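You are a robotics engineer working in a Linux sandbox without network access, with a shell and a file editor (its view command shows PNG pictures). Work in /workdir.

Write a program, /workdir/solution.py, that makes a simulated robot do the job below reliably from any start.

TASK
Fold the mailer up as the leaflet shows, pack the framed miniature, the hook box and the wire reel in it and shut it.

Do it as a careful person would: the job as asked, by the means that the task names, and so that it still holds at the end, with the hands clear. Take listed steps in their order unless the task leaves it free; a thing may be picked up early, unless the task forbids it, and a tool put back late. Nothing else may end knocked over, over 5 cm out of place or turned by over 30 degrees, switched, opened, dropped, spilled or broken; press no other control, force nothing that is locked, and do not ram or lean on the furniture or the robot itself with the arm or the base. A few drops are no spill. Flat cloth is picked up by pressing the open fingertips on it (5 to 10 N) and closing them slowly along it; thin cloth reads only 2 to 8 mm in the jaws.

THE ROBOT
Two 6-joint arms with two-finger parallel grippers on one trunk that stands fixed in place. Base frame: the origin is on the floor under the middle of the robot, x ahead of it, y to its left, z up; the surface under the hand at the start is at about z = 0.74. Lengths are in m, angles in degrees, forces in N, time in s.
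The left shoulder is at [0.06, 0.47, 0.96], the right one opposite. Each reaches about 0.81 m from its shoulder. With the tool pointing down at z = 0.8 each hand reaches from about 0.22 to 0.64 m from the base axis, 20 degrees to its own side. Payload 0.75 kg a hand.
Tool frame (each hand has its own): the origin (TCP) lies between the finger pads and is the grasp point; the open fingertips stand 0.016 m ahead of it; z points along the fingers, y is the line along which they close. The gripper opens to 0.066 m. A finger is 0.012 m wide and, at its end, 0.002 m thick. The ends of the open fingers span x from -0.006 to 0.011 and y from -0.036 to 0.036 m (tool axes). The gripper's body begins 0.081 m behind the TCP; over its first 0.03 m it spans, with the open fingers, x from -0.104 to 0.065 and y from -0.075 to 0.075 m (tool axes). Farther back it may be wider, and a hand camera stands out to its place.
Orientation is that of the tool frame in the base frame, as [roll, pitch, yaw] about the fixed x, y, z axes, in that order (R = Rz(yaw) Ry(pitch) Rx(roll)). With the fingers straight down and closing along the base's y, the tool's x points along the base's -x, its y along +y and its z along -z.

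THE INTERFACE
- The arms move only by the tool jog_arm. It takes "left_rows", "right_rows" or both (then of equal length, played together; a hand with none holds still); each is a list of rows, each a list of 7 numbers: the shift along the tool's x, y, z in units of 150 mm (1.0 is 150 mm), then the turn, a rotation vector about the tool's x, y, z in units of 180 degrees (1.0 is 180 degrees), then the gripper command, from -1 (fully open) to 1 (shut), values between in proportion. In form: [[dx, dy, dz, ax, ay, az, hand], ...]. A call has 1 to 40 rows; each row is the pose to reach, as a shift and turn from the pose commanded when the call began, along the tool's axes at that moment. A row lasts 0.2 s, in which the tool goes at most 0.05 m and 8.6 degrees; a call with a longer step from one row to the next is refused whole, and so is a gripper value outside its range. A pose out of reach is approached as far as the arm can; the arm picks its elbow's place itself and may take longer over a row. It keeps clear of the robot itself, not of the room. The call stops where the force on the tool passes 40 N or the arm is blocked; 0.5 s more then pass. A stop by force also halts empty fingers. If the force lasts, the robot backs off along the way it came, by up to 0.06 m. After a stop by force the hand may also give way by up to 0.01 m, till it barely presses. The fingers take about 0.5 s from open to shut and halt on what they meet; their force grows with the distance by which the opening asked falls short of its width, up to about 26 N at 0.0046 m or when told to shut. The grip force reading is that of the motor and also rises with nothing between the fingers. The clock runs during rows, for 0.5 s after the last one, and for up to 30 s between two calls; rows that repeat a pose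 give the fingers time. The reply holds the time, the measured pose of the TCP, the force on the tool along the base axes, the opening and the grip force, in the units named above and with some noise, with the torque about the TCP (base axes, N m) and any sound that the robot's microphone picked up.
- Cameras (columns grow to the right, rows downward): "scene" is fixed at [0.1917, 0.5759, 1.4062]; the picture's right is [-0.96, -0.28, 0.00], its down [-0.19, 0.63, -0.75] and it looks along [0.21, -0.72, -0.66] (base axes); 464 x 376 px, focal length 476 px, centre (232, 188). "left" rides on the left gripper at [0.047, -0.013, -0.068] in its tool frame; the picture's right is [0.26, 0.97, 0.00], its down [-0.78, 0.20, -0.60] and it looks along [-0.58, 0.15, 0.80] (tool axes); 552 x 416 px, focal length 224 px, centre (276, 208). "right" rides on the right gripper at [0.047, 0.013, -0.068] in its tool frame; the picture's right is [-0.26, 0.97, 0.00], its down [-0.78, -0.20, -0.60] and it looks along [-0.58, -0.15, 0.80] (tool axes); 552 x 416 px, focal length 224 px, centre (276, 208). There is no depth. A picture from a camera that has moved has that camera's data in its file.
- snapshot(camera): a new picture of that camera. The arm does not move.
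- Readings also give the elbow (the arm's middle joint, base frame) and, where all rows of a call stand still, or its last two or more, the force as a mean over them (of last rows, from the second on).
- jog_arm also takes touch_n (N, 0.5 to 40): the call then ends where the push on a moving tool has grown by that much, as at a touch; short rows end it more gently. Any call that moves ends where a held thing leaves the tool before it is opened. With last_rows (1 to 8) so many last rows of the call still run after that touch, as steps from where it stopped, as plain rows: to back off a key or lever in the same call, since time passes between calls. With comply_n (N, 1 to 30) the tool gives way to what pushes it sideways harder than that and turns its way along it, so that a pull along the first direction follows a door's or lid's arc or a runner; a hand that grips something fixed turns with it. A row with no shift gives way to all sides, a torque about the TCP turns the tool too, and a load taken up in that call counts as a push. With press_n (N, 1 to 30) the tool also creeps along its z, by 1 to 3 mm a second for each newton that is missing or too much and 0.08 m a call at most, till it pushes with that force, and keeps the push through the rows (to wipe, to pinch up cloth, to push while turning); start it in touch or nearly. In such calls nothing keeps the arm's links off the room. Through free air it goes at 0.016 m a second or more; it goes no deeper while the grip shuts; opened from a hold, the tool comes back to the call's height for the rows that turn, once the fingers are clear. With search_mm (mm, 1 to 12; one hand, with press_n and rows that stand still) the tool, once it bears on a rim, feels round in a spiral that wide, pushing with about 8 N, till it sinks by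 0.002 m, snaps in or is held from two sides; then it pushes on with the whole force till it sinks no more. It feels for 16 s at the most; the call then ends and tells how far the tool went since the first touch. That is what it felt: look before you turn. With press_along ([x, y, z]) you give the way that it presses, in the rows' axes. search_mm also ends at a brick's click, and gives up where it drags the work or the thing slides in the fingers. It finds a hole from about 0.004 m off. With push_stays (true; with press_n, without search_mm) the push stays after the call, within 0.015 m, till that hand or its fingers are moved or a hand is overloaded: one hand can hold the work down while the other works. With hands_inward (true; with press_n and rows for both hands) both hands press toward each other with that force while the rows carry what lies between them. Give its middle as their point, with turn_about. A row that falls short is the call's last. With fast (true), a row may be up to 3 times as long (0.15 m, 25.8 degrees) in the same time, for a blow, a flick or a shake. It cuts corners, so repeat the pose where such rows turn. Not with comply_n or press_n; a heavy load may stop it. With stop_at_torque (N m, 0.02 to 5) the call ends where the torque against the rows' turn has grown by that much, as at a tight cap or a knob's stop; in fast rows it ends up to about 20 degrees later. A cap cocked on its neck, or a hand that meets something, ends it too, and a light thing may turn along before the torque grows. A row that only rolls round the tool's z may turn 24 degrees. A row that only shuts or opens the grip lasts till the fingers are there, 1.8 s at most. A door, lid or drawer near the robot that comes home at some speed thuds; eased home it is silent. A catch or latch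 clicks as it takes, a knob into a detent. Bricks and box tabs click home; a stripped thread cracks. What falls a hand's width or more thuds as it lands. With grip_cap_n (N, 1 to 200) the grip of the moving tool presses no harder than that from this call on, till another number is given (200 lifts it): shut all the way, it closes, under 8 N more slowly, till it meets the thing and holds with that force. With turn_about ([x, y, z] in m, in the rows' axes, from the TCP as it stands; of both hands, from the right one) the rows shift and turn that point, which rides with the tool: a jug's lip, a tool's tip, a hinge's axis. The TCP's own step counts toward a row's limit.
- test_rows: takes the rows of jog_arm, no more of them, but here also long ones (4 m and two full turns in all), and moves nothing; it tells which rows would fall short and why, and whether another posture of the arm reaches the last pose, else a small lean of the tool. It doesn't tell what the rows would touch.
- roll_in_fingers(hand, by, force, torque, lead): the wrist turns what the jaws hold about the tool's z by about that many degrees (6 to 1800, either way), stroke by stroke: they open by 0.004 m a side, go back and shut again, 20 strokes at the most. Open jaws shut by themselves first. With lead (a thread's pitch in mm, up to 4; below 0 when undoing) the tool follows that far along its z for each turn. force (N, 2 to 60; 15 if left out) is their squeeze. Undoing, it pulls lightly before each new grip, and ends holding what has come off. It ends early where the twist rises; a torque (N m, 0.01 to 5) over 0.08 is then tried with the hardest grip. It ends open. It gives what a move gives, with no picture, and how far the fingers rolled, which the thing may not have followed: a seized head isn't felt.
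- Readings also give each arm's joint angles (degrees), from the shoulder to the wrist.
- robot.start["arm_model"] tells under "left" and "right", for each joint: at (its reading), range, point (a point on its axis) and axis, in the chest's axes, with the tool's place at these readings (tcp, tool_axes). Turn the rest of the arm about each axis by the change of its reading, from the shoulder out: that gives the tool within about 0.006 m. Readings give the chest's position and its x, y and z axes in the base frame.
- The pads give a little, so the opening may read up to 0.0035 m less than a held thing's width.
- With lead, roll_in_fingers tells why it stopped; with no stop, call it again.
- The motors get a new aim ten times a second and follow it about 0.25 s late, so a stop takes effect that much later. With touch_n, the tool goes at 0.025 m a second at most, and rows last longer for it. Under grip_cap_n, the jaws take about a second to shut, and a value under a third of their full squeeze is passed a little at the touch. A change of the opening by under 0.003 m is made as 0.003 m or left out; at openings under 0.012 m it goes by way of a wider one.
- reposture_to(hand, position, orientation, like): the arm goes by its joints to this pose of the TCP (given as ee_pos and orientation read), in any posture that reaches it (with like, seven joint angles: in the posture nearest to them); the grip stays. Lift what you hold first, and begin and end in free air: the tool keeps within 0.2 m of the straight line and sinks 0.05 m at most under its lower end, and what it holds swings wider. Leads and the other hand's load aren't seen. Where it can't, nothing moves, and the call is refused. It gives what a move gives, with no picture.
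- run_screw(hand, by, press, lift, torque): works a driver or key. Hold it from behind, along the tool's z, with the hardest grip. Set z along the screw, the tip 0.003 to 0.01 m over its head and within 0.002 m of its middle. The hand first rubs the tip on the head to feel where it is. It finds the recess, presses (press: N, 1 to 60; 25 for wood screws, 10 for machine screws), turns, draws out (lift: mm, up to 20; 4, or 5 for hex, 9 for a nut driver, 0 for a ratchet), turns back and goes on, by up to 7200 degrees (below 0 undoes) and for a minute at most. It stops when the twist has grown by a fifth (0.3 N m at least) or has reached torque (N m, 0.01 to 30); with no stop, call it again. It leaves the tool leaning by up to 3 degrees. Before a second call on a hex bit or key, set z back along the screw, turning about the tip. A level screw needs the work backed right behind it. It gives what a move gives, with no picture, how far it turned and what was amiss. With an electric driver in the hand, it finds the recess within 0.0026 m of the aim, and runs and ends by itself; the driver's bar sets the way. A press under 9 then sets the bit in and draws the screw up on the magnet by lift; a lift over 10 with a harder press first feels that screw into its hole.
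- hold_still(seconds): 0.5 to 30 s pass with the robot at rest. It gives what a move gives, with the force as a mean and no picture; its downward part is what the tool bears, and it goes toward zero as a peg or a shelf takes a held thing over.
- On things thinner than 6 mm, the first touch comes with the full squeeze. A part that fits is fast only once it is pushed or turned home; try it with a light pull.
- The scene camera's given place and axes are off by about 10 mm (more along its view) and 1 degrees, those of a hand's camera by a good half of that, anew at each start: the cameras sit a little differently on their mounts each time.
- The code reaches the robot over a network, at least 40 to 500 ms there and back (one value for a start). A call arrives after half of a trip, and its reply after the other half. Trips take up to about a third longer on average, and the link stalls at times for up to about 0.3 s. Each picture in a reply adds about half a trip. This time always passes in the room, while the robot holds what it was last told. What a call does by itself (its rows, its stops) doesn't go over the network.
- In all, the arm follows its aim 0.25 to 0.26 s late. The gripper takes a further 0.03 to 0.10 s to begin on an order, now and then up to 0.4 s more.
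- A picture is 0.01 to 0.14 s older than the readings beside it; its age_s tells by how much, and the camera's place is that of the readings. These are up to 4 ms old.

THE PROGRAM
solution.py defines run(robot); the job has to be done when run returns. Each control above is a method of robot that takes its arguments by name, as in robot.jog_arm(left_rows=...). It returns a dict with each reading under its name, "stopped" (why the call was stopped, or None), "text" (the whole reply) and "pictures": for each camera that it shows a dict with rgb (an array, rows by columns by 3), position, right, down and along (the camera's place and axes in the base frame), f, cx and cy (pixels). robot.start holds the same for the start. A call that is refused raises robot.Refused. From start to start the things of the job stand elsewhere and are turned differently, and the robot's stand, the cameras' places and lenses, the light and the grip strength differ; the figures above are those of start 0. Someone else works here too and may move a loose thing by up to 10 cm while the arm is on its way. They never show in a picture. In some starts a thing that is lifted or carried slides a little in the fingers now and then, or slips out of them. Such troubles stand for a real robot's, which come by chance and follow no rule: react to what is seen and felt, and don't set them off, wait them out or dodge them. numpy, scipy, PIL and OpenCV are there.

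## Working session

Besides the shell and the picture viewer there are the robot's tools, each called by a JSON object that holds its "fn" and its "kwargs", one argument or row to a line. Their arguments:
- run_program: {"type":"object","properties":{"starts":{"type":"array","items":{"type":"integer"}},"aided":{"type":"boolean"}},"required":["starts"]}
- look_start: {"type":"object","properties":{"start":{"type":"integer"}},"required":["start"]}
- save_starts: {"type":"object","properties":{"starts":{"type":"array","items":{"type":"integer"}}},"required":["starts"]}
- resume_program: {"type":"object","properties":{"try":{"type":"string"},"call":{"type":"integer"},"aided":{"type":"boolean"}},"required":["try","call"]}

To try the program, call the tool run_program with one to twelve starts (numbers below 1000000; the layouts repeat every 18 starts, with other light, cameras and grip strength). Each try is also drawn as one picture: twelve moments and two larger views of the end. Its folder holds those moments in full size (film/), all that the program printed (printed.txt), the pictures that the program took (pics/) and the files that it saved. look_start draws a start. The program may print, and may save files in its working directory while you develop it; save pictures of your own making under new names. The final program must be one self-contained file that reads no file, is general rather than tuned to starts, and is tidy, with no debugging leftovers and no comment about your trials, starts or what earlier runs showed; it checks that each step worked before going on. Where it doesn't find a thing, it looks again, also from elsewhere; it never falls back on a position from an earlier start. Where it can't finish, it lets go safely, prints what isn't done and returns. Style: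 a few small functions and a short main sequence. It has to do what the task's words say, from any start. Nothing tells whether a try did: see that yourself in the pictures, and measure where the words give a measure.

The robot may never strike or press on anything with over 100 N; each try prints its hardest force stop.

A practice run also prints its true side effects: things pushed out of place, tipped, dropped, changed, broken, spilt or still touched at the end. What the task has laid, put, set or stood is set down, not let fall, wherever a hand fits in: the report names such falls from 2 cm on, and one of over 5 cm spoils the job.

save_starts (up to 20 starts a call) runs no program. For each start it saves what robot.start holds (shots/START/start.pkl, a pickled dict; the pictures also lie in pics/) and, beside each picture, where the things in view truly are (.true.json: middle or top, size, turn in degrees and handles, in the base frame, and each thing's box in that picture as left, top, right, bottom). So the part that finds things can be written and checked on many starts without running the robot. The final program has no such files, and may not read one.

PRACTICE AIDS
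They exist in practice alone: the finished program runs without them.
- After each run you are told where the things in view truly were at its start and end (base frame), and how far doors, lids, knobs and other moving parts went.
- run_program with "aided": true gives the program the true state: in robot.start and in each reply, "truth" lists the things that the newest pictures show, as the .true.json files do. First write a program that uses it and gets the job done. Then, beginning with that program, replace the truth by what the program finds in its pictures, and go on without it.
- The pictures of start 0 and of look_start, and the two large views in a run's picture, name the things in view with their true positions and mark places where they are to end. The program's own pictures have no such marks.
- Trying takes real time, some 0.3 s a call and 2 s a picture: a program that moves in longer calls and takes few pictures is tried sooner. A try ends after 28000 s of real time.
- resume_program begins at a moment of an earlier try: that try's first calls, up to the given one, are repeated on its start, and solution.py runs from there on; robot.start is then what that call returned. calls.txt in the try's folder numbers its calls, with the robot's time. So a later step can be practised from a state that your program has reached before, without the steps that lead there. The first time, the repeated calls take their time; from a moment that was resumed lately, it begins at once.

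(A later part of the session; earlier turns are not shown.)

{"fn": "run_program", "kwargs": {
  "starts": [111,143,144,145,149,150,151,153,154,156,158,159],
  "aided": true
}}

```text
start 111: the program ran to its end; ended at 1731 s after 783 calls; force stops 0; side effects: none; picture: runs/069_start111/film.png
truly, at the start (base frame, m): mailer middle [0.351, -0.139, 0.741], turned -87.0 degrees; framed miniature middle [0.48, 0.224, 0.748], turned 70.0 degrees; mailer inside top [0.355, -0.139, 0.743], turned -87.0 degrees; hook box middle [0.345, -0.463, 0.748], turned 5.0 degrees; wire reel middle [0.267, -0.407, 0.748], turned 126.0 degrees; mailer left front ear middle [0.261, -0.019, 0.741], turned to -0.0 degrees (shut 90.0, open 0.0); mailer left outer wall middle [0.345, -0.004, 0.741], turned to -0.0 degrees (shut 90.0, open 0.0); mailer left wall top middle [0.343, 0.031, 0.741], turned to 0.0 degrees (shut 90.0, open 0.0); mailer left inner wall middle [0.341, 0.065, 0.741], turned to 0.0 degrees (shut 90.0, open 0.0); mailer left back ear middle [0.429, -0.011, 0.741], turned to 0.0 degrees (shut 90.0, open 0.0); mailer front wall middle [0.266, -0.143, 0.741], turned to 0.0 degrees (shut 90.0, open 0.0); mailer right inner wall middle [0.36, -0.343, 0.741], turned to 0.0 degrees (shut 90.0, open 0.0); mailer right wall top middle [0.359, -0.309, 0.741], turned to 0.0 degrees (shut 90.0, open 0.0); mailer back wall middle [0.436, -0.135, 0.741], turned to -0.0 degrees (shut 90.0, open 0.0); mailer right outer wall middle [0.357, -0.274, 0.741], turned to -0.0 degrees (shut 90.0, open 0.0); mailer right front ear middle [0.273, -0.267, 0.741], turned to -0.0 degrees (shut 90.0, open 0.0)
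truly, at the end (base frame, m): mailer middle [0.362, -0.012, 0.741], turned -91.0 degrees; framed miniature middle [0.363, 0.021, 0.751], turned -179.0 degrees; mailer inside top [0.366, -0.012, 0.743], turned -91.0 degrees; hook box middle [0.391, -0.048, 0.751], turned 89.0 degrees; wire reel middle [0.341, -0.052, 0.751], turned -109.0 degrees; mailer right wall top middle [0.361, -0.112, 0.805], turned to 82.8 degrees (shut 90.0, open 0.0); mailer left wall top middle [0.363, 0.088, 0.805], turned to 82.9 degrees (shut 90.0, open 0.0); mailer right outer wall middle [0.361, -0.116, 0.773], turned to 89.6 degrees (shut 90.0, open 0.0); mailer right inner wall middle [0.361, -0.108, 0.774], turned to 96.5 degrees (shut 90.0, open 0.0); mailer left outer wall middle [0.363, 0.091, 0.773], turned to 89.6 degrees (shut 90.0, open 0.0); mailer right lid wing middle [0.362, -0.102, 0.779], turned to 95.5 degrees (shut 90.0, open 0.0); mailer left inner wall middle [0.363, 0.084, 0.774], turned to 96.4 degrees (shut 90.0, open 0.0); mailer left lid wing middle [0.364, 0.078, 0.779], turned to 95.4 degrees (shut 90.0, open 0.0); mailer right back ear middle [0.39, -0.113, 0.771], turned to 89.5 degrees (shut 90.0, open 0.0); mailer lid middle [0.362, -0.012, 0.802], turned to 91.5 degrees (shut 90.0, open 0.0); mailer front wall middle [0.308, -0.011, 0.773], turned to 89.4 degrees (shut 90.0, open 0.0)
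truly, parts that move: mailer left front ear turns from 90 (shut) to 0 (open) degrees: -0 at the start, -15.8 to 153.1 on the way, 89.5 at the end; mailer left outer wall turns from 90 (shut) to 0 (open) degrees: -0 at the start, -0 to 90.6 on the way, 89.6 at the end; mailer left wall top turns from 90 (shut) to 0 (open) degrees: 0 at the start, -0.1 to 90.5 on the way, 82.9 at the end; mailer left inner wall turns from 90 (shut) to 0 (open) degrees: 0 at the start, -0.1 to 109.5 on the way, 96.4 at the end; mailer left back ear turns from 90 (shut) to 0 (open) degrees: 0 at the start, 0 to 158.3 on the way, 89.5 at the end; mailer front wall turns from 90 (shut) to 0 (open) degrees: 0 at the start, 0 to 142.3 on the way, 89.4 at the end; mailer right inner wall turns from 90 (shut) to 0 (open) degrees: 0 at the start, -0.1 to 108.4 on the way, 96.5 at the end; mailer right wall top turns from 90 (shut) to 0 (open) degrees: 0 at the start, -0.1 to 99.2 on the way, 82.8 at the end

start 143: the program ran to its end; ended at 1634 s after 797 calls; force stops 0; side effects: none; picture: runs/069_start143/film.png
truly, at the start (base frame, m): mailer middle [0.344, -0.122, 0.741], turned -89.0 degrees; framed miniature middle [0.445, 0.293, 0.748], turned 122.0 degrees; mailer inside top [0.348, -0.122, 0.743], turned -89.0 degrees; hook box middle [0.68, -0.395, 0.748], turned -20.0 degrees; wire reel middle [0.645, -0.297, 0.748], turned -63.0 degrees; mailer left front ear middle [0.259, 0.001, 0.741], turned to -0.0 degrees (shut 90.0, open 0.0); mailer left wall top middle [0.343, 0.048, 0.741], turned to 0.0 degrees (shut 90.0, open 0.0); mailer left outer wall middle [0.343, 0.013, 0.741], turned to -0.0 degrees (shut 90.0, open 0.0); mailer left inner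 wall middle [0.342, 0.082, 0.741], turned to 0.0 degrees (shut 90.0, open 0.0); mailer right inner wall middle [0.346, -0.326, 0.741], turned to 0.0 degrees (shut 90.0, open 0.0); mailer right wall top middle [0.346, -0.292, 0.741], turned to 0.0 degrees (shut 90.0, open 0.0); mailer right back ear middle [0.429, -0.245, 0.741], turned to 0.0 degrees (shut 90.0, open 0.0); mailer right outer wall middle [0.345, -0.257, 0.741], turned to -0.0 degrees (shut 90.0, open 0.0); mailer left back ear middle [0.427, 0.002, 0.741], turned to 0.0 degrees (shut 90.0, open 0.0); mailer front wall middle [0.259, -0.123, 0.741], turned to -0.0 degrees (shut 90.0, open 0.0); mailer right lid wing middle [0.515, -0.236, 0.741], turned to 0.0 degrees (shut 90.0, open 0.0)
truly, at the end (base frame, m): mailer middle [0.373, -0.021, 0.741], turned -94.0 degrees; framed miniature middle [0.376, 0.01, 0.751], turned -3.0 degrees; mailer inside top [0.377, -0.021, 0.743], turned -94.0 degrees; hook box middle [0.402, -0.06, 0.751], turned -94.0 degrees; wire reel middle [0.355, -0.061, 0.751], turned -61.0 degrees; mailer right wall top middle [0.367, -0.121, 0.805], turned to 81.9 degrees (shut 90.0, open 0.0); mailer left wall top middle [0.379, 0.079, 0.805], turned to 88.8 degrees (shut 90.0, open 0.0); mailer left outer wall middle [0.38, 0.082, 0.773], turned to 89.6 degrees (shut 90.0, open 0.0); mailer right outer wall middle [0.367, -0.125, 0.773], turned to 89.6 degrees (shut 90.0, open 0.0); mailer right inner wall middle [0.367, -0.117, 0.774], turned to 97.4 degrees (shut 90.0, open 0.0); mailer left inner wall middle [0.379, 0.075, 0.774], turned to 90.5 degrees (shut 90.0, open 0.0); mailer left lid wing middle [0.38, 0.068, 0.779], turned to 96.1 degrees (shut 90.0, open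 0.0); mailer right lid wing middle [0.369, -0.11, 0.779], turned to 97.1 degrees (shut 90.0, open 0.0); mailer lid middle [0.374, -0.021, 0.802], turned to 91.5 degrees (shut 90.0, open 0.0); mailer front wall middle [0.319, -0.018, 0.773], turned to 89.3 degrees (shut 90.0, open 0.0); mailer tuck flap middle [0.322, -0.018, 0.772], turned to 88.1 degrees (shut 90.0, open 0.0)
truly, parts that move: mailer left front ear turns from 90 (shut) to 0 (open) degrees: -0 at the start, -17.5 to 149.9 on the way, 89.5 at the end; mailer left wall top turns from 90 (shut) to 0 (open) degrees: 0 at the start, 0 to 90.6 on the way, 88.8 at the end; mailer left outer wall turns from 90 (shut) to 0 (open) degrees: -0 at the start, -0 to 90.5 on the way, 89.6 at the end; mailer left inner wall turns from 90 (shut) to 0 (open) degrees: 0 at the start, 0 to 108.8 on the way, 90.5 at the end; mailer right inner wall turns from 90 (shut) to 0 (open) degrees: 0 at the start, 0 to 103.7 on the way, 97.4 at the end; mailer right wall top turns from 90 (shut) to 0 (open) degrees: 0 at the start, -0.1 to 97.1 on the way, 81.9 at the end; mailer right back ear turns from 90 (shut) to 0 (open) degrees: 0 at the start, 0 to 156.5 on the way, 89.5 at the end; mailer right outer wall turns from 90 (shut) to 0 (open) degrees: -0 at the start, -0.1 to 90.4 on the way, 89.6 at the end
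the left arm does not reach
the left arm does not reach

start 144: the program ran to its end; ended at 1472 s after 765 calls; force stops 0; side effects: none; picture: runs/069_start144/film.png
truly, at the start (base frame, m): mailer middle [0.347, -0.091, 0.741], turned -91.0 degrees; framed miniature middle [0.506, 0.205, 0.748], turned 32.0 degrees; mailer inside top [0.351, -0.091, 0.743], turned -91.0 degrees; hook box middle [0.554, -0.313, 0.748], turned -148.0 degrees; wire reel middle [0.465, -0.297, 0.748], turned 95.0 degrees; mailer left wall top middle [0.35, 0.079, 0.741], turned to 0.0 degrees (shut 90.0, open 0.0); mailer left outer wall middle [0.35, 0.044, 0.741], turned to -0.0 degrees (shut 90.0, open 0.0); mailer left inner wall middle [0.351, 0.113, 0.741], turned to 0.0 degrees (shut 90.0, open 0.0); mailer left back ear middle [0.433, 0.031, 0.741], turned to 0.0 degrees (shut 90.0, open 0.0); mailer left front ear middle [0.265, 0.035, 0.741], turned to -0.0 degrees (shut 90.0, open 0.0); mailer right inner wall middle [0.342, -0.295, 0.741], turned to 0.0 degrees (shut 90.0, open 0.0); mailer right wall top middle [0.343, -0.261, 0.741], turned to 0.0 degrees (shut 90.0, open 0.0); mailer right back ear middle [0.428, -0.216, 0.741], turned to 0.0 degrees (shut 90.0, open 0.0); mailer right outer wall middle [0.343, -0.226, 0.741], turned to -0.0 degrees (shut 90.0, open 0.0); mailer left lid wing middle [0.519, 0.021, 0.741], turned to 0.0 degrees (shut 90.0, open 0.0); mailer back wall middle [0.432, -0.093, 0.741], turned to -0.0 degrees (shut 90.0, open 0.0)
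truly, at the end (base frame, m): mailer middle [0.37, -0.015, 0.741], turned -90.0 degrees; framed miniature middle [0.376, 0.018, 0.751], turned 1.0 degrees; mailer inside top [0.374, -0.015, 0.743], turned -90.0 degrees; hook box middle [0.4, -0.052, 0.751], turned -91.0 degrees; wire reel middle [0.356, -0.057, 0.751], turned 98.0 degrees; mailer right wall top middle [0.37, -0.115, 0.805], turned to 82.9 degrees (shut 90.0, open 0.0); mailer left wall top middle [0.371, 0.085, 0.805], turned to 85.1 degrees (shut 90.0, open 0.0); mailer right outer wall middle [0.37, -0.118, 0.773], turned to 89.6 degrees (shut 90.0, open 0.0); mailer left outer wall middle [0.371, 0.089, 0.773], turned to 89.6 degrees (shut 90.0, open 0.0); mailer left lid wing middle [0.372, 0.076, 0.779], turned to 91.9 degrees (shut 90.0, open 0.0); mailer right inner wall middle [0.37, -0.111, 0.774], turned to 96.4 degrees (shut 90.0, open 0.0); mailer right lid wing middle [0.371, -0.105, 0.779], turned to 94.9 degrees (shut 90.0, open 0.0); mailer left inner wall middle [0.371, 0.082, 0.774], turned to 94.2 degrees (shut 90.0, open 0.0); mailer right back ear middle [0.399, -0.115, 0.771], turned to 89.5 degrees (shut 90.0, open 0.0); mailer lid middle [0.371, -0.015, 0.802], turned to 91.5 degrees (shut 90.0, open 0.0); mailer front wall middle [0.316, -0.014, 0.773], turned to 89.4 degrees (shut 90.0, open 0.0)
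truly, parts that move: mailer left wall top turns from 90 (shut) to 0 (open) degrees: 0 at the start, 0 to 90.2 on the way, 85.1 at the end; mailer left outer wall turns from 90 (shut) to 0 (open) degrees: -0 at the start, -0.1 to 90.4 on the way, 89.6 at the end; mailer left inner wall turns from 90 (shut) to 0 (open) degrees: 0 at the start, 0 to 109.7 on the way, 94.2 at the end; mailer left back ear turns from 90 (shut) to 0 (open) degrees: 0 at the start, 0 to 155.1 on the way, 89.5 at the end; mailer left front ear turns from 90 (shut) to 0 (open) degrees: -0 at the start, -14.8 to 152.6 on the way, 89.5 at the end; mailer right inner wall turns from 90 (shut) to 0 (open) degrees: 0 at the start, 0 to 108.5 on the way, 96.4 at the end; mailer right wall top turns from 90 (shut) to 0 (open) degrees: 0 at the start, -0.1 to 98 on the way, 82.9 at the end; mailer right back ear turns from 90 (shut) to 0 (open) degrees: 0 at the start, 0 to 154.4 on the way, 89.5 at the end

start 145: the program ran to its end; ended at 1723 s after 771 calls; force stops 0; side effects: none; picture: runs/069_start145/film.png
truly, at the start (base frame, m): mailer middle [0.355, -0.106, 0.741], turned -110.0 degrees; framed miniature middle [0.609, 0.253, 0.748], turned 102.0 degrees; mailer inside top [0.359, -0.108, 0.743], turned -110.0 degrees; hook box middle [0.546, -0.343, 0.748], turned 56.0 degrees; wire reel middle [0.325, -0.419, 0.748], turned 32.0 degrees; mailer left front ear middle [0.318, 0.038, 0.741], turned to -0.0 degrees (shut 90.0, open 0.0); mailer left outer wall middle [0.401, 0.021, 0.741], turned to -0.0 degrees (shut 90.0, open 0.0); mailer left wall top middle [0.412, 0.053, 0.741], turned to 0.0 degrees (shut 90.0, open 0.0); mailer left inner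 wall middle [0.424, 0.086, 0.741], turned to 0.0 degrees (shut 90.0, open 0.0); mailer left back ear middle [0.476, -0.018, 0.741], turned to 0.0 degrees (shut 90.0, open 0.0); mailer front wall middle [0.275, -0.078, 0.741], turned to -0.0 degrees (shut 90.0, open 0.0); mailer back wall middle [0.436, -0.135, 0.741], turned to -0.0 degrees (shut 90.0, open 0.0); mailer left lid wing middle [0.554, -0.055, 0.741], turned to 0.0 degrees (shut 90.0, open 0.0); mailer right inner wall middle [0.287, -0.299, 0.741], turned to 0.0 degrees (shut 90.0, open 0.0); mailer right back ear middle [0.393, -0.251, 0.741], turned to 0.0 degrees (shut 90.0, open 0.0); mailer right lid wing middle [0.476, -0.272, 0.741], turned to 0.0 degrees (shut 90.0, open 0.0)
truly, at the end (base frame, m): mailer middle [0.37, -0.013, 0.741], turned -90.0 degrees; framed miniature middle [0.379, 0.022, 0.751], turned -180.0 degrees; mailer inside top [0.374, -0.013, 0.743], turned -90.0 degrees; hook box middle [0.4, -0.05, 0.751], turned 90.0 degrees; wire reel middle [0.354, -0.053, 0.751], turned 53.0 degrees; mailer right wall top middle [0.37, -0.113, 0.805], turned to 82.6 degrees (shut 90.0, open 0.0); mailer left wall top middle [0.37, 0.087, 0.805], turned to 82.8 degrees (shut 90.0, open 0.0); mailer right outer wall middle [0.37, -0.116, 0.773], turned to 89.6 degrees (shut 90.0, open 0.0); mailer left outer wall middle [0.37, 0.091, 0.773], turned to 89.6 degrees (shut 90.0, open 0.0); mailer right inner wall middle [0.37, -0.109, 0.774], turned to 96.7 degrees (shut 90.0, open 0.0); mailer left inner wall middle [0.37, 0.083, 0.774], turned to 96.5 degrees (shut 90.0, open 0.0); mailer right lid wing middle [0.371, -0.102, 0.779], turned to 97.5 degrees (shut 90.0, open 0.0); mailer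 left lid wing middle [0.371, 0.076, 0.779], turned to 97.5 degrees (shut 90.0, open 0.0); mailer lid middle [0.37, -0.013, 0.802], turned to 91.5 degrees (shut 90.0, open 0.0); mailer front wall middle [0.316, -0.013, 0.773], turned to 89.4 degrees (shut 90.0, open 0.0); mailer tuck flap middle [0.319, -0.013, 0.772], turned to 88.1 degrees (shut 90.0, open 0.0)
truly, parts that move: mailer left front ear turns from 90 (shut) to 0 (open) degrees: -0 at the start, -13.4 to 152.9 on the way, 89.5 at the end; mailer left outer wall turns from 90 (shut) to 0 (open) degrees: -0 at the start, -0 to 90.4 on the way, 89.6 at the end; mailer left wall top turns from 90 (shut) to 0 (open) degrees: 0 at the start, 0 to 93.1 on the way, 82.8 at the end; mailer left inner wall turns from 90 (shut) to 0 (open) degrees: 0 at the start, 0 to 101.7 on the way, 96.5 at the end; mailer left back ear turns from 90 (shut) to 0 (open) degrees: 0 at the start, 0 to 158.4 on the way, 89.7 at the end; mailer front wall turns from 90 (shut) to 0 (open) degrees: -0 at the start, -0 to 141.4 on the way, 89.4 at the end; mailer back wall turns from 90 (shut) to 0 (open) degrees: -0 at the start, -0 to 91.1 on the way, 91 at the end; mailer left lid wing turns from 90 (shut) to 0 (open) degrees: 0 at the start, -0.2 to 165.3 on the way, 97.5 at the end

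start 149: the program ran to its end; ended at 1547 s after 751 calls; force stops 0; side effects: none; picture: runs/069_start149/film.png
truly, at the start (base frame, m): mailer middle [0.289, -0.073, 0.741], turned -79.0 degrees; framed miniature middle [0.417, 0.254, 0.748], turned -23.0 degrees; mailer inside top [0.293, -0.072, 0.743], turned -79.0 degrees; hook box middle [0.593, -0.318, 0.748], turned -97.0 degrees; wire reel middle [0.441, -0.28, 0.748], turned 117.0 degrees; mailer left back ear middle [0.347, 0.065, 0.741], turned to 0.0 degrees (shut 90.0, open 0.0); mailer left outer wall middle [0.263, 0.059, 0.741], turned to -0.0 degrees (shut 90.0, open 0.0); mailer left lid wing middle [0.433, 0.073, 0.741], turned to 0.0 degrees (shut 90.0, open 0.0); mailer back wall middle [0.373, -0.056, 0.741], turned to -0.0 degrees (shut 90.0, open 0.0); mailer left wall top middle [0.256, 0.093, 0.741], turned to 0.0 degrees (shut 90.0, open 0.0); mailer left inner wall middle [0.249, 0.127, 0.741], turned to 0.0 degrees (shut 90.0, open 0.0); mailer lid middle [0.456, -0.04, 0.741], turned to -0.0 degrees (shut 90.0, open 0.0); mailer right inner wall middle [0.33, -0.273, 0.741], turned to 0.0 degrees (shut 90.0, open 0.0); mailer right wall top middle [0.323, -0.24, 0.741], turned to 0.0 degrees (shut 90.0, open 0.0); mailer left front ear middle [0.182, 0.031, 0.741], turned to -0.0 degrees (shut 90.0, open 0.0); mailer right outer wall middle [0.316, -0.206, 0.741], turned to -0.0 degrees (shut 90.0, open 0.0)
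truly, at the end (base frame, m): mailer middle [0.364, -0.007, 0.742], turned -91.0 degrees; framed miniature middle [0.366, 0.027, 0.751], turned 180.0 degrees; mailer inside top [0.368, -0.007, 0.743], turned -91.0 degrees; hook box middle [0.396, -0.043, 0.751], turned -91.0 degrees; wire reel middle [0.35, -0.046, 0.751], turned 115.0 degrees; mailer right wall top middle [0.363, -0.107, 0.805], turned to 79.9 degrees (shut 90.0, open 0.0); mailer left wall top middle [0.365, 0.093, 0.804], turned to 94.9 degrees (shut 90.0, open 0.0); mailer left outer wall middle [0.365, 0.097, 0.773], turned to 89.6 degrees (shut 90.0, open 0.0); mailer right outer wall middle [0.363, -0.11, 0.773], turned to 89.6 degrees (shut 90.0, open 0.0); mailer right inner wall middle [0.363, -0.103, 0.775], turned to 99.3 degrees (shut 90.0, open 0.0); mailer right lid wing middle [0.364, -0.097, 0.779], turned to 93.7 degrees (shut 90.0, open 0.0); mailer left lid wing middle [0.366, 0.083, 0.779], turned to 95.1 degrees (shut 90.0, open 0.0); mailer left inner wall middle [0.365, 0.09, 0.773], turned to 84.8 degrees (shut 90.0, open 0.0); mailer right back ear middle [0.392, -0.107, 0.771], turned to 89.5 degrees (shut 90.0, open 0.0); mailer lid middle [0.364, -0.007, 0.802], turned to 91.5 degrees (shut 90.0, open 0.0); mailer front wall middle [0.31, -0.006, 0.773], turned to 89.3 degrees (shut 90.0, open 0.0)
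truly, parts that move: mailer left back ear turns from 90 (shut) to 0 (open) degrees: 0 at the start, 0 to 158.4 on the way, 89.5 at the end; mailer left outer wall turns from 90 (shut) to 0 (open) degrees: -0 at the start, -0.1 to 90.6 on the way, 89.6 at the end; mailer left lid wing turns from 90 (shut) to 0 (open) degrees: 0 at the start, 0 to 161.4 on the way, 95.1 at the end; mailer back wall turns from 90 (shut) to 0 (open) degrees: -0 at the start, -0 to 91.1 on the way, 91 at the end; mailer left wall top turns from 90 (shut) to 0 (open) degrees: 0 at the start, -0.1 to 95.1 on the way, 94.9 at the end; mailer left inner wall turns from 90 (shut) to 0 (open) degrees: 0 at the start, -0.1 to 102.5 on the way, 84.8 at the end; mailer lid turns from 90 (shut) to 0 (open) degrees: -0 at the start, -2 to 91.5 on the way, 91.5 at the end; mailer right inner wall turns from 90 (shut) to 0 (open) degrees: 0 at the start, 0 to 109.9 on the way, 99.3 at the end

start 150: the program ran to its end; ended at 1694 s after 766 calls; force stops 0; side effects: none; picture: runs/069_start150/film.png
truly, at the start (base frame, m): mailer middle [0.343, -0.057, 0.741], turned -118.0 degrees; framed miniature middle [0.51, 0.313, 0.748], turned 76.0 degrees; mailer inside top [0.347, -0.059, 0.743], turned -118.0 degrees; hook box middle [0.515, -0.392, 0.748], turned 169.0 degrees; wire reel middle [0.599, -0.282, 0.748], turned -99.0 degrees; mailer left front ear middle [0.328, 0.092, 0.741], turned to -0.0 degrees (shut 90.0, open 0.0); mailer right lid wing middle [0.437, -0.239, 0.741], turned to 0.0 degrees (shut 90.0, open 0.0); mailer left outer wall middle [0.408, 0.062, 0.741], turned to -0.0 degrees (shut 90.0, open 0.0); mailer left wall top middle [0.424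, 0.092, 0.741], turned to 0.0 degrees (shut 90.0, open 0.0); mailer right back ear middle [0.358, -0.206, 0.741], turned to 0.0 degrees (shut 90.0, open 0.0); mailer left inner wall middle [0.441, 0.122, 0.741], turned to 0.0 degrees (shut 90.0, open 0.0); mailer front wall middle [0.268, -0.016, 0.741], turned to -0.0 degrees (shut 90.0, open 0.0); mailer lid middle [0.492, -0.138, 0.741], turned to -0.0 degrees (shut 90.0, open 0.0); mailer tuck flap middle [0.563, -0.176, 0.741], turned to -0.0 degrees (shut 90.0, open 0.0); mailer left back ear middle [0.476, 0.012, 0.741], turned to 0.0 degrees (shut 90.0, open 0.0); mailer back wall middle [0.419, -0.098, 0.741], turned to -0.0 degrees (shut 90.0, open 0.0)
truly, at the end (base frame, m): mailer middle [0.374, -0.026, 0.741], turned -92.0 degrees; framed miniature middle [0.381, 0.007, 0.751], turned -2.0 degrees; mailer inside top [0.378, -0.027, 0.743], turned -92.0 degrees; hook box middle [0.403, -0.065, 0.751], turned -92.0 degrees; wire reel middle [0.359, -0.066, 0.751], turned -102.0 degrees; mailer right wall top middle [0.37, -0.127, 0.805], turned to 82.2 degrees (shut 90.0, open 0.0); mailer left wall top middle [0.377, 0.074, 0.805], turned to 85.1 degrees (shut 90.0, open 0.0); mailer right outer wall middle [0.37, -0.13, 0.773], turned to 89.6 degrees (shut 90.0, open 0.0); mailer left outer wall middle [0.377, 0.077, 0.773], turned to 89.6 degrees (shut 90.0, open 0.0); mailer right inner wall middle [0.37, -0.123, 0.774], turned to 97.1 degrees (shut 90.0, open 0.0); mailer right lid wing middle [0.372, -0.116, 0.779], turned to 96.2 degrees (shut 90.0, open 0.0); mailer left inner wall middle [0.377, 0.07, 0.774], turned to 94.3 degrees (shut 90.0, open 0.0); mailer left lid wing middle [0.378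, 0.064, 0.779], turned to 94.5 degrees (shut 90.0, open 0.0); mailer lid middle [0.374, -0.026, 0.802], turned to 91.5 degrees (shut 90.0, open 0.0); mailer front wall middle [0.319, -0.025, 0.773], turned to 89.4 degrees (shut 90.0, open 0.0); mailer tuck flap middle [0.322, -0.025, 0.772], turned to 88.1 degrees (shut 90.0, open 0.0)
truly, parts that move: mailer left front ear turns from 90 (shut) to 0 (open) degrees: -0 at the start, -13.1 to 153.2 on the way, 89.5 at the end; mailer right lid wing turns from 90 (shut) to 0 (open) degrees: 0 at the start, 0 to 163.3 on the way, 96.2 at the end; mailer left outer wall turns from 90 (shut) to 0 (open) degrees: -0 at the start, -0.1 to 90.8 on the way, 89.6 at the end; mailer left wall top turns from 90 (shut) to 0 (open) degrees: 0 at the start, 0 to 92.3 on the way, 85.1 at the end; mailer right back ear turns from 90 (shut) to 0 (open) degrees: 0 at the start, 0 to 155.8 on the way, 89.5 at the end; mailer left inner wall turns from 90 (shut) to 0 (open) degrees: 0 at the start, 0 to 110 on the way, 94.3 at the end; mailer front wall turns from 90 (shut) to 0 (open) degrees: -0 at the start, -0 to 141.2 on the way, 89.4 at the end; mailer lid turns from 90 (shut) to 0 (open) degrees: -0 at the start, -2.1 to 91.5 on the way, 91.5 at the end
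the framed miniature is not in the fingers

start 151: the program ran to its end; ended at 1720 s after 751 calls; force stops 0; side effects: none; picture: runs/069_start151/film.png
truly, at the start (base frame, m): mailer middle [0.305, -0.096, 0.741], turned -71.0 degrees; framed miniature middle [0.447, 0.354, 0.748], turned -100.0 degrees; mailer inside top [0.309, -0.095, 0.743], turned -71.0 degrees; hook box middle [0.393, -0.401, 0.748], turned 93.0 degrees; wire reel middle [0.541, -0.293, 0.748], turned 27.0 degrees; mailer left back ear middle [0.345, 0.048, 0.741], turned to 0.0 degrees (shut 90.0, open 0.0); mailer left lid wing middle [0.428, 0.068, 0.741], turned to 0.0 degrees (shut 90.0, open 0.0); mailer left wall top middle [0.25, 0.065, 0.741], turned to 0.0 degrees (shut 90.0, open 0.0); mailer left outer wall middle [0.261, 0.032, 0.741], turned to -0.0 degrees (shut 90.0, open 0.0); mailer left inner wall middle [0.239, 0.097, 0.741], turned to 0.0 degrees (shut 90.0, open 0.0); mailer back wall middle [0.386, -0.068, 0.741], turned to -0.0 degrees (shut 90.0, open 0.0); mailer lid middle [0.465, -0.041, 0.741], turned to -0.0 degrees (shut 90.0, open 0.0); mailer left front ear middle [0.185, -0.006, 0.741], turned to -0.0 degrees (shut 90.0, open 0.0); mailer right inner wall middle [0.371, -0.289, 0.741], turned to 0.0 degrees (shut 90.0, open 0.0); mailer tuck flap middle [0.541, -0.016, 0.741], turned to -0.0 degrees (shut 90.0, open 0.0); mailer right wall top middle [0.36, -0.257, 0.741], turned to 0.0 degrees (shut 90.0, open 0.0)
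truly, at the end (base frame, m): mailer middle [0.366, -0.014, 0.741], turned -90.0 degrees; framed miniature middle [0.37, 0.023, 0.751], turned -180.0 degrees; mailer inside top [0.37, -0.014, 0.743], turned -90.0 degrees; hook box middle [0.398, -0.049, 0.751], turned -90.0 degrees; wire reel middle [0.352, -0.052, 0.751], turned 27.0 degrees; mailer right wall top middle [0.366, -0.114, 0.805], turned to 80.2 degrees (shut 90.0, open 0.0); mailer left wall top middle [0.365, 0.087, 0.805], turned to 81.8 degrees (shut 90.0, open 0.0); mailer right outer wall middle [0.366, -0.117, 0.773], turned to 89.6 degrees (shut 90.0, open 0.0); mailer right inner wall middle [0.366, -0.11, 0.775], turned to 99.1 degrees (shut 90.0, open 0.0); mailer left outer wall middle [0.365, 0.09, 0.773], turned to 89.6 degrees (shut 90.0, open 0.0); mailer right lid wing middle [0.367, -0.102, 0.779], turned to 98.4 degrees (shut 90.0, open 0.0); mailer left inner wall middle [0.365, 0.083, 0.775], turned to 97.5 degrees (shut 90.0, open 0.0); mailer left lid wing middle [0.367, 0.076, 0.779], turned to 97.1 degrees (shut 90.0, open 0.0); mailer right back ear middle [0.395, -0.114, 0.771], turned to 89.5 degrees (shut 90.0, open 0.0); mailer lid middle [0.366, -0.014, 0.802], turned to 91.5 degrees (shut 90.0, open 0.0); mailer front wall middle [0.311, -0.014, 0.773], turned to 89.3 degrees (shut 90.0, open 0.0)
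truly, parts that move: mailer left back ear turns from 90 (shut) to 0 (open) degrees: 0 at the start, 0 to 157.2 on the way, 89.5 at the end; mailer left lid wing turns from 90 (shut) to 0 (open) degrees: 0 at the start, -0.4 to 164.6 on the way, 97.1 at the end; mailer left wall top turns from 90 (shut) to 0 (open) degrees: 0 at the start, -0.1 to 91.8 on the way, 81.8 at the end; mailer left outer wall turns from 90 (shut) to 0 (open) degrees: -0 at the start, -0.1 to 91 on the way, 89.6 at the end; mailer left inner wall turns from 90 (shut) to 0 (open) degrees: 0 at the start, -0.1 to 112.9 on the way, 97.5 at the end; mailer back wall turns from 90 (shut) to 0 (open) degrees: -0 at the start, -0 to 91.3 on the way, 91 at the end; mailer lid turns from 90 (shut) to 0 (open) degrees: -0 at the start, -2.1 to 91.5 on the way, 91.5 at the end; mailer left front ear turns from 90 (shut) to 0 (open) degrees: -0 at the start, -17.3 to 149.1 on the way, 89.5 at the end

start 153: the program ran to its end; ended at 1661 s after 766 calls; force stops 0; side effects: none; picture: runs/069_start153/film.png
truly, at the start (base frame, m): mailer middle [0.323, -0.084, 0.741], turned -87.0 degrees; framed miniature middle [0.41, 0.23, 0.748], turned 173.0 degrees; mailer inside top [0.327, -0.084, 0.743], turned -87.0 degrees; hook box middle [0.586, -0.311, 0.748], turned 39.0 degrees; wire reel middle [0.5, -0.297, 0.748], turned -111.0 degrees; mailer left outer wall middle [0.315, 0.051, 0.741], turned to -0.0 degrees (shut 90.0, open 0.0); mailer left wall top middle [0.313, 0.086, 0.741], turned to 0.0 degrees (shut 90.0, open 0.0); mailer left back ear middle [0.4, 0.045, 0.741], turned to 0.0 degrees (shut 90.0, open 0.0); mailer left inner wall middle [0.311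, 0.12, 0.741], turned to 0.0 degrees (shut 90.0, open 0.0); mailer left front ear middle [0.232, 0.035, 0.741], turned to -0.0 degrees (shut 90.0, open 0.0); mailer left lid wing middle [0.486, 0.041, 0.741], turned to 0.0 degrees (shut 90.0, open 0.0); mailer back wall middle [0.409, -0.079, 0.741], turned to -0.0 degrees (shut 90.0, open 0.0); mailer front wall middle [0.238, -0.089, 0.741], turned to 0.0 degrees (shut 90.0, open 0.0); mailer right inner wall middle [0.336, -0.288, 0.741], turned to 0.0 degrees (shut 90.0, open 0.0); mailer right wall top middle [0.334, -0.254, 0.741], turned to 0.0 degrees (shut 90.0, open 0.0); mailer lid middle [0.493, -0.074, 0.741], turned to -0.0 degrees (shut 90.0, open 0.0)
truly, at the end (base frame, m): mailer middle [0.376, -0.005, 0.741], turned -89.0 degrees; framed miniature middle [0.383, 0.031, 0.751], turned -178.0 degrees; mailer inside top [0.38, -0.005, 0.743], turned -89.0 degrees; hook box middle [0.409, -0.04, 0.751], turned 92.0 degrees; wire reel middle [0.362, -0.045, 0.751], turned -112.0 degrees; mailer right wall top middle [0.378, -0.105, 0.805], turned to 81.0 degrees (shut 90.0, open 0.0); mailer left wall top middle [0.374, 0.095, 0.805], turned to 81.3 degrees (shut 90.0, open 0.0); mailer right outer wall middle [0.378, -0.109, 0.773], turned to 89.6 degrees (shut 90.0, open 0.0); mailer left outer wall middle [0.374, 0.098, 0.773], turned to 89.6 degrees (shut 90.0, open 0.0); mailer right inner wall middle [0.378, -0.101, 0.775], turned to 98.3 degrees (shut 90.0, open 0.0); mailer left inner wall middle [0.374, 0.091, 0.775], turned to 98.0 degrees (shut 90.0, open 0.0); mailer left lid wing middle [0.376, 0.085, 0.779], turned to 95.0 degrees (shut 90.0, open 0.0); mailer right lid wing middle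 [0.379, -0.095, 0.779], turned to 96.0 degrees (shut 90.0, open 0.0); mailer lid middle [0.377, -0.005, 0.802], turned to 91.5 degrees (shut 90.0, open 0.0); mailer front wall middle [0.322, -0.006, 0.773], turned to 89.4 degrees (shut 90.0, open 0.0); mailer tuck flap middle [0.325, -0.006, 0.772], turned to 88.1 degrees (shut 90.0, open 0.0)
truly, parts that move: mailer left outer wall turns from 90 (shut) to 0 (open) degrees: -0 at the start, -0.1 to 94.4 on the way, 89.6 at the end; mailer left wall top turns from 90 (shut) to 0 (open) degrees: 0 at the start, 0 to 89.2 on the way, 81.3 at the end; mailer left back ear turns from 90 (shut) to 0 (open) degrees: 0 at the start, 0 to 155.3 on the way, 89.5 at the end; mailer left inner wall turns from 90 (shut) to 0 (open) degrees: 0 at the start, 0 to 110 on the way, 98 at the end; mailer left front ear turns from 90 (shut) to 0 (open) degrees: -0 at the start, -18.4 to 151.8 on the way, 89.5 at the end; mailer left lid wing turns from 90 (shut) to 0 (open) degrees: 0 at the start, 0 to 161.1 on the way, 95 at the end; mailer back wall turns from 90 (shut) to 0 (open) degrees: -0 at the start, -0 to 91.1 on the way, 91 at the end; mailer front wall turns from 90 (shut) to 0 (open) degrees: 0 at the start, 0 to 143.2 on the way, 89.4 at the end

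start 154: the program ran to its end; ended at 1689 s after 797 calls; force stops 0; side effects: none; picture: runs/069_start154/film.png
truly, at the start (base frame, m): mailer middle [0.311, -0.074, 0.741], turned -112.0 degrees; framed miniature middle [0.548, 0.225, 0.748], turned -102.0 degrees; mailer inside top [0.315, -0.076, 0.743], turned -112.0 degrees; hook box middle [0.452, -0.336, 0.748], turned -164.0 degrees; wire reel middle [0.354, -0.363, 0.748], turned -69.0 degrees; mailer left outer wall middle [0.361, 0.051, 0.741], turned to -0.0 degrees (shut 90.0, open 0.0); mailer right lid wing middle [0.426, -0.244, 0.741], turned to 0.0 degrees (shut 90.0, open 0.0); mailer right back ear middle [0.343, -0.22, 0.741], turned to 0.0 degrees (shut 90.0, open 0.0); mailer left wall top middle [0.374, 0.083, 0.741], turned to 0.0 degrees (shut 90.0, open 0.0); mailer left back ear middle [0.435, 0.01, 0.741], turned to 0.0 degrees (shut 90.0, open 0.0); mailer right inner wall middle [0.236, -0.264, 0.741], turned to 0.0 degrees (shut 90.0, open 0.0); mailer left front ear middle [0.279, 0.072, 0.741], turned to -0.0 degrees (shut 90.0, open 0.0); mailer left inner wall middle [0.387, 0.115, 0.741], turned to 0.0 degrees (shut 90.0, open 0.0); mailer back wall middle [0.391, -0.106, 0.741], turned to -0.0 degrees (shut 90.0, open 0.0); mailer front wall middle [0.232, -0.043, 0.741], turned to -0.0 degrees (shut 90.0, open 0.0); mailer right outer wall middle [0.261, -0.2, 0.741], turned to -0.0 degrees (shut 90.0, open 0.0)
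truly, at the end (base frame, m): mailer middle [0.368, -0.008, 0.741], turned -88.0 degrees; framed miniature middle [0.37, 0.026, 0.751], turned 3.0 degrees; mailer inside top [0.372, -0.008, 0.743], turned -88.0 degrees; hook box middle [0.402, -0.042, 0.751], turned -88.0 degrees; wire reel middle [0.354, -0.046, 0.751], turned -68.0 degrees; mailer right wall top middle [0.372, -0.108, 0.805], turned to 81.2 degrees (shut 90.0, open 0.0); mailer left wall top middle [0.365, 0.092, 0.805], turned to 84.4 degrees (shut 90.0, open 0.0); mailer right outer wall middle [0.372, -0.111, 0.773], turned to 89.6 degrees (shut 90.0, open 0.0); mailer left outer wall middle [0.364, 0.096, 0.773], turned to 89.6 degrees (shut 90.0, open 0.0); mailer right inner wall middle [0.371, -0.104, 0.775], turned to 98.1 degrees (shut 90.0, open 0.0); mailer right lid wing middle [0.372, -0.097, 0.779], turned to 97.1 degrees (shut 90.0, open 0.0); mailer left inner wall middle [0.365, 0.089, 0.774], turned to 94.9 degrees (shut 90.0, open 0.0); mailer left lid wing middle [0.366, 0.082, 0.779], turned to 96.7 degrees (shut 90.0, open 0.0); mailer lid middle [0.369, -0.008, 0.802], turned to 91.5 degrees (shut 90.0, open 0.0); mailer front wall middle [0.314, -0.01, 0.773], turned to 89.3 degrees (shut 90.0, open 0.0); mailer tuck flap middle [0.317, -0.01, 0.772], turned to 88.1 degrees (shut 90.0, open 0.0)
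truly, parts that move: mailer left outer wall turns from 90 (shut) to 0 (open) degrees: -0 at the start, -0.1 to 90.6 on the way, 89.6 at the end; mailer right lid wing turns from 90 (shut) to 0 (open) degrees: 0 at the start, -0.1 to 165 on the way, 97.1 at the end; mailer right back ear turns from 90 (shut) to 0 (open) degrees: 0 at the start, 0 to 155.2 on the way, 89.5 at the end; mailer left wall top turns from 90 (shut) to 0 (open) degrees: 0 at the start, -0.2 to 87.5 on the way, 84.4 at the end; mailer left back ear turns from 90 (shut) to 0 (open) degrees: 0 at the start, 0 to 156 on the way, 89.5 at the end; mailer right inner wall turns from 90 (shut) to 0 (open) degrees: 0 at the start, -0.2 to 109.8 on the way, 98.1 at the end; mailer left front ear turns from 90 (shut) to 0 (open) degrees: -0 at the start, -13.2 to 153.8 on the way, 89.5 at the end; mailer left inner wall turns from 90 (shut) to 0 (open) degrees: 0 at the start, -0.2 to 106.1 on the way, 94.9 at the end

start 156: the program ran to its end; ended at 1643 s after 750 calls; force stops 0; side effects: none; picture: runs/069_start156/film.png
truly, at the start (base frame, m): mailer middle [0.364, 0.034, 0.741], turned -95.0 degrees; framed miniature middle [0.494, 0.285, 0.748], turned -132.0 degrees; mailer inside top [0.368, 0.033, 0.743], turned -95.0 degrees; hook box middle [0.426, -0.427, 0.748], turned 130.0 degrees; wire reel middle [0.395, -0.274, 0.748], turned -78.0 degrees; mailer front wall middle [0.279, 0.042, 0.741], turned to 0.0 degrees (shut 90.0, open 0.0); mailer left outer wall middle [0.376, 0.168, 0.741], turned to -0.0 degrees (shut 90.0, open 0.0); mailer left front ear middle [0.292, 0.165, 0.741], turned to -0.0 degrees (shut 90.0, open 0.0); mailer right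 inner wall middle [0.345, -0.17, 0.741], turned to 0.0 degrees (shut 90.0, open 0.0); mailer left wall top middle [0.38, 0.203, 0.741], turned to 0.0 degrees (shut 90.0, open 0.0); mailer back wall middle [0.449, 0.026, 0.741], turned to -0.0 degrees (shut 90.0, open 0.0); mailer right wall top middle [0.348, -0.135, 0.741], turned to 0.0 degrees (shut 90.0, open 0.0); mailer left back ear middle [0.459, 0.149, 0.741], turned to 0.0 degrees (shut 90.0, open 0.0); mailer right outer wall middle [0.351, -0.101, 0.741], turned to -0.0 degrees (shut 90.0, open 0.0); mailer right back ear middle [0.436, -0.097, 0.741], turned to 0.0 degrees (shut 90.0, open 0.0); mailer left inner wall middle [0.383, 0.237, 0.741], turned to 0.0 degrees (shut 90.0, open 0.0)
truly, at the end (base frame, m): mailer middle [0.369, -0.012, 0.741], turned -90.0 degrees; framed miniature middle [0.375, 0.021, 0.751], turned -180.0 degrees; mailer inside top [0.373, -0.012, 0.743], turned -90.0 degrees; hook box middle [0.4, -0.049, 0.751], turned -90.0 degrees; wire reel middle [0.353, -0.051, 0.751], turned -73.0 degrees; mailer right wall top middle [0.368, -0.113, 0.805], turned to 87.2 degrees (shut 90.0, open 0.0); mailer left wall top middle [0.369, 0.088, 0.805], turned to 84.8 degrees (shut 90.0, open 0.0); mailer right front ear middle [0.337, -0.112, 0.772], turned to 89.5 degrees (shut 90.0, open 0.0); mailer left outer wall middle [0.369, 0.091, 0.773], turned to 89.6 degrees (shut 90.0, open 0.0); mailer right outer wall middle [0.368, -0.116, 0.773], turned to 89.6 degrees (shut 90.0, open 0.0); mailer right lid wing middle [0.369, -0.103, 0.779], turned to 94.5 degrees (shut 90.0, open 0.0); mailer left inner wall middle [0.369, 0.084, 0.774], turned to 94.5 degrees (shut 90.0, open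 0.0); mailer right inner wall middle [0.368, -0.109, 0.774], turned to 92.1 degrees (shut 90.0, open 0.0); mailer left lid wing middle [0.371, 0.076, 0.779], turned to 97.9 degrees (shut 90.0, open 0.0); mailer right back ear middle [0.397, -0.113, 0.771], turned to 89.5 degrees (shut 90.0, open 0.0); mailer lid middle [0.369, -0.012, 0.802], turned to 91.5 degrees (shut 90.0, open 0.0)
truly, parts that move: mailer front wall turns from 90 (shut) to 0 (open) degrees: 0 at the start, 0 to 141.3 on the way, 89.4 at the end; mailer left outer wall turns from 90 (shut) to 0 (open) degrees: -0 at the start, -0.1 to 90.4 on the way, 89.6 at the end; mailer left front ear turns from 90 (shut) to 0 (open) degrees: -0 at the start, -13.2 to 152.9 on the way, 89.5 at the end; mailer right inner wall turns from 90 (shut) to 0 (open) degrees: 0 at the start, 0 to 109.4 on the way, 92.1 at the end; mailer left wall top turns from 90 (shut) to 0 (open) degrees: 0 at the start, -0.1 to 91 on the way, 84.8 at the end; mailer back wall turns from 90 (shut) to 0 (open) degrees: -0 at the start, -0 to 92.5 on the way, 91 at the end; mailer right wall top turns from 90 (shut) to 0 (open) degrees: 0 at the start, 0 to 99.4 on the way, 87.2 at the end; mailer left back ear turns from 90 (shut) to 0 (open) degrees: 0 at the start, 0 to 152.8 on the way, 89.5 at the end

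start 158: the program ran to its end; ended at 1708 s after 824 calls; force stops 0; side effects: none; picture: runs/069_start158/film.png
truly, at the start (base frame, m): mailer middle [0.412, -0.097, 0.741], turned -129.0 degrees; framed miniature middle [0.705, 0.265, 0.748], turned 75.0 degrees; mailer inside top [0.415, -0.099, 0.743], turned -129.0 degrees; hook box middle [0.404, -0.448, 0.748], turned 110.0 degrees; wire reel middle [0.568, -0.389, 0.748], turned 67.0 degrees; mailer left front ear middle [0.424, 0.053, 0.741], turned to -0.0 degrees (shut 90.0, open 0.0); mailer front wall middle [0.346, -0.043, 0.741], turned to 0.0 degrees (shut 90.0, open 0.0); mailer left outer wall middle [0.496, 0.009, 0.741], turned to -0.0 degrees (shut 90.0, open 0.0); mailer left wall top middle [0.518, 0.036, 0.741], turned to 0.0 degrees (shut 90.0, open 0.0); mailer left inner wall middle [0.54, 0.063, 0.741], turned to 0.0 degrees (shut 90.0, open 0.0); mailer right front ear middle [0.269, -0.141, 0.741], turned to -0.0 degrees (shut 90.0, open 0.0); mailer right back ear middle [0.401, -0.246, 0.741], turned to 0.0 degrees (shut 90.0, open 0.0); mailer left back ear middle [0.555, -0.052, 0.741], turned to 0.0 degrees (shut 90.0, open 0.0); mailer right lid wing middle [0.473, -0.292, 0.741], turned to 0.0 degrees (shut 90.0, open 0.0); mailer right inner wall middle [0.285, -0.256, 0.741], turned to 0.0 degrees (shut 90.0, open 0.0); mailer back wall middle [0.479, -0.15, 0.741], turned to -0.0 degrees (shut 90.0, open 0.0)
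truly, at the end (base frame, m): mailer middle [0.366, -0.012, 0.741], turned -90.0 degrees; framed miniature middle [0.367, 0.025, 0.751], turned 1.0 degrees; mailer inside top [0.37, -0.012, 0.743], turned -90.0 degrees; hook box middle [0.399, -0.045, 0.751], turned -91.0 degrees; wire reel middle [0.355, -0.049, 0.751], turned 87.0 degrees; mailer right wall top middle [0.366, -0.112, 0.805], turned to 82.2 degrees (shut 90.0, open 0.0); mailer left wall top middle [0.367, 0.089, 0.805], turned to 82.4 degrees (shut 90.0, open 0.0); mailer right outer wall middle [0.366, -0.115, 0.773], turned to 89.6 degrees (shut 90.0, open 0.0); mailer right inner wall middle [0.366, -0.108, 0.774], turned to 97.1 degrees (shut 90.0, open 0.0); mailer right lid wing middle [0.367, -0.101, 0.779], turned to 97.3 degrees (shut 90.0, open 0.0); mailer left outer wall middle [0.367, 0.092, 0.773], turned to 89.6 degrees (shut 90.0, open 0.0); mailer left inner wall middle [0.367, 0.085, 0.774], turned to 96.9 degrees (shut 90.0, open 0.0); mailer left lid wing middle [0.368, 0.079, 0.779], turned to 94.3 degrees (shut 90.0, open 0.0); mailer right back ear middle [0.395, -0.112, 0.771], turned to 89.5 degrees (shut 90.0, open 0.0); mailer lid middle [0.367, -0.012, 0.802], turned to 91.5 degrees (shut 90.0, open 0.0); mailer front wall middle [0.312, -0.011, 0.773], turned to 89.3 degrees (shut 90.0, open 0.0)
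truly, parts that move: mailer left front ear turns from 90 (shut) to 0 (open) degrees: -0 at the start, -12.8 to 147.4 on the way, 89.5 at the end; mailer front wall turns from 90 (shut) to 0 (open) degrees: 0 at the start, 0 to 141.1 on the way, 89.3 at the end; mailer left outer wall turns from 90 (shut) to 0 (open) degrees: -0 at the start, -0.1 to 90.4 on the way, 89.6 at the end; mailer left wall top turns from 90 (shut) to 0 (open) degrees: 0 at the start, 0 to 91.5 on the way, 82.4 at the end; mailer left inner wall turns from 90 (shut) to 0 (open) degrees: 0 at the start, 0 to 100.4 on the way, 96.9 at the end; mailer right front ear turns from 90 (shut) to 0 (open) degrees: -0 at the start, -12.8 to 152.2 on the way, 89.5 at the end; mailer right back ear turns from 90 (shut) to 0 (open) degrees: 0 at the start, 0 to 159.1 on the way, 89.5 at the end; mailer left back ear turns from 90 (shut) to 0 (open) degrees: 0 at the start, 0 to 148.1 on the way, 89.5 at the end
the right arm does not reach
the right arm does not reach

start 159: the program ran to its end; ended at 1435 s after 700 calls; force stops 0; side effects: none; picture: runs/069_start159/film.png
truly, at the start (base frame, m): mailer middle [0.335, -0.147, 0.741], turned -87.0 degrees; framed miniature middle [0.483, 0.092, 0.748], turned -121.0 degrees; mailer inside top [0.339, -0.147, 0.743], turned -87.0 degrees; hook box middle [0.387, -0.427, 0.748], turned 168.0 degrees; wire reel middle [0.491, -0.365, 0.748], turned -72.0 degrees; mailer left wall top middle [0.327, 0.022, 0.741], turned to 0.0 degrees (shut 90.0, open 0.0); mailer left outer wall middle [0.329, -0.012, 0.741], turned to -0.0 degrees (shut 90.0, open 0.0); mailer left inner wall middle [0.325, 0.057, 0.741], turned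 to 0.0 degrees (shut 90.0, open 0.0); mailer left front ear middle [0.245, -0.028, 0.741], turned to -0.0 degrees (shut 90.0, open 0.0); mailer left back ear middle [0.413, -0.02, 0.741], turned to 0.0 degrees (shut 90.0, open 0.0); mailer front wall middle [0.25, -0.151, 0.741], turned to 0.0 degrees (shut 90.0, open 0.0); mailer back wall middle [0.421, -0.143, 0.741], turned to -0.0 degrees (shut 90.0, open 0.0); mailer left lid wing middle [0.499, -0.024, 0.741], turned to 0.0 degrees (shut 90.0, open 0.0); mailer right inner wall middle [0.345, -0.351, 0.741], turned to 0.0 degrees (shut 90.0, open 0.0); mailer right wall top middle [0.343, -0.317, 0.741], turned to 0.0 degrees (shut 90.0, open 0.0); mailer lid middle [0.504, -0.139, 0.741], turned to -0.0 degrees (shut 90.0, open 0.0)
truly, at the end (base frame, m): mailer middle [0.382, -0.112, 0.779], turned -105.0 degrees; framed miniature middle [0.489, 0.092, 0.748], turned -116.0 degrees; mailer inside top [0.386, -0.113, 0.778], turned -105.0 degrees; hook box middle [0.387, -0.427, 0.748], turned 168.0 degrees; wire reel middle [0.491, -0.365, 0.748], turned -72.0 degrees; mailer left front ear middle [0.406, -0.012, 0.83], turned to 84.5 degrees (shut 90.0, open 0.0); mailer left wall top middle [0.454, 0.018, 0.817], turned to 41.6 degrees (shut 90.0, open 0.0); mailer right front ear middle [0.354, -0.208, 0.831], turned to 88.7 degrees (shut 90.0, open 0.0); mailer right inner wall middle [0.341, -0.309, 0.79], turned to 24.3 degrees (shut 90.0, open 0.0); mailer left inner wall middle [0.455, -0.013, 0.826], turned to 70.5 degrees (shut 90.0, open 0.0); mailer left outer wall middle [0.43, 0.003, 0.797], turned to 50.6 degrees (shut 90.0, open 0.0); mailer right wall top middle [0.34, -0.276, 0.78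], turned to 0.7 degrees (shut 90.0, open 0.0); mailer right outer wall middle [0.348, -0.242, 0.78], turned to 0.4 degrees (shut 90.0, open 0.0); mailer front wall middle [0.36, -0.106, 0.844], turned to 76.9 degrees (shut 90.0, open 0.0); mailer right back ear middle [0.423, -0.228, 0.766], turned to 85.4 degrees (shut 90.0, open 0.0); mailer left lid wing middle [0.561, -0.04, 0.742], turned to 0.3 degrees (shut 90.0, open 0.0)
truly, parts that move: mailer left wall top turns from 90 (shut) to 0 (open) degrees: 0 at the start, -0.1 to 79.4 on the way, 41.6 at the end; mailer left outer wall turns from 90 (shut) to 0 (open) degrees: -0 at the start, -0.1 to 91.1 on the way, 50.6 at the end; mailer left inner wall turns from 90 (shut) to 0 (open) degrees: 0 at the start, -0.1 to 123.6 on the way, 70.5 at the end; mailer left front ear turns from 90 (shut) to 0 (open) degrees: -0 at the start, -12.4 to 153 on the way, 84.5 at the end; mailer left back ear turns from 90 (shut) to 0 (open) degrees: 0 at the start, 0 to 156.6 on the way, 90.8 at the end; mailer front wall turns from 90 (shut) to 0 (open) degrees: 0 at the start, 0 to 140.9 on the way, 76.9 at the end; mailer back wall turns from 90 (shut) to 0 (open) degrees: -0 at the start, -0 to 91.9 on the way, 43.9 at the end; mailer left lid wing turns from 90 (shut) to 0 (open) degrees: 0 at the start, -2.3 to 0.3 on the way, 0.3 at the end
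6 TROUBLE no card between the fingers
6 TROUBLE the left outer wall panel is not bent far enough
TIPPED
6 TROUBLE the left outer wall panel is not bent far enough
```

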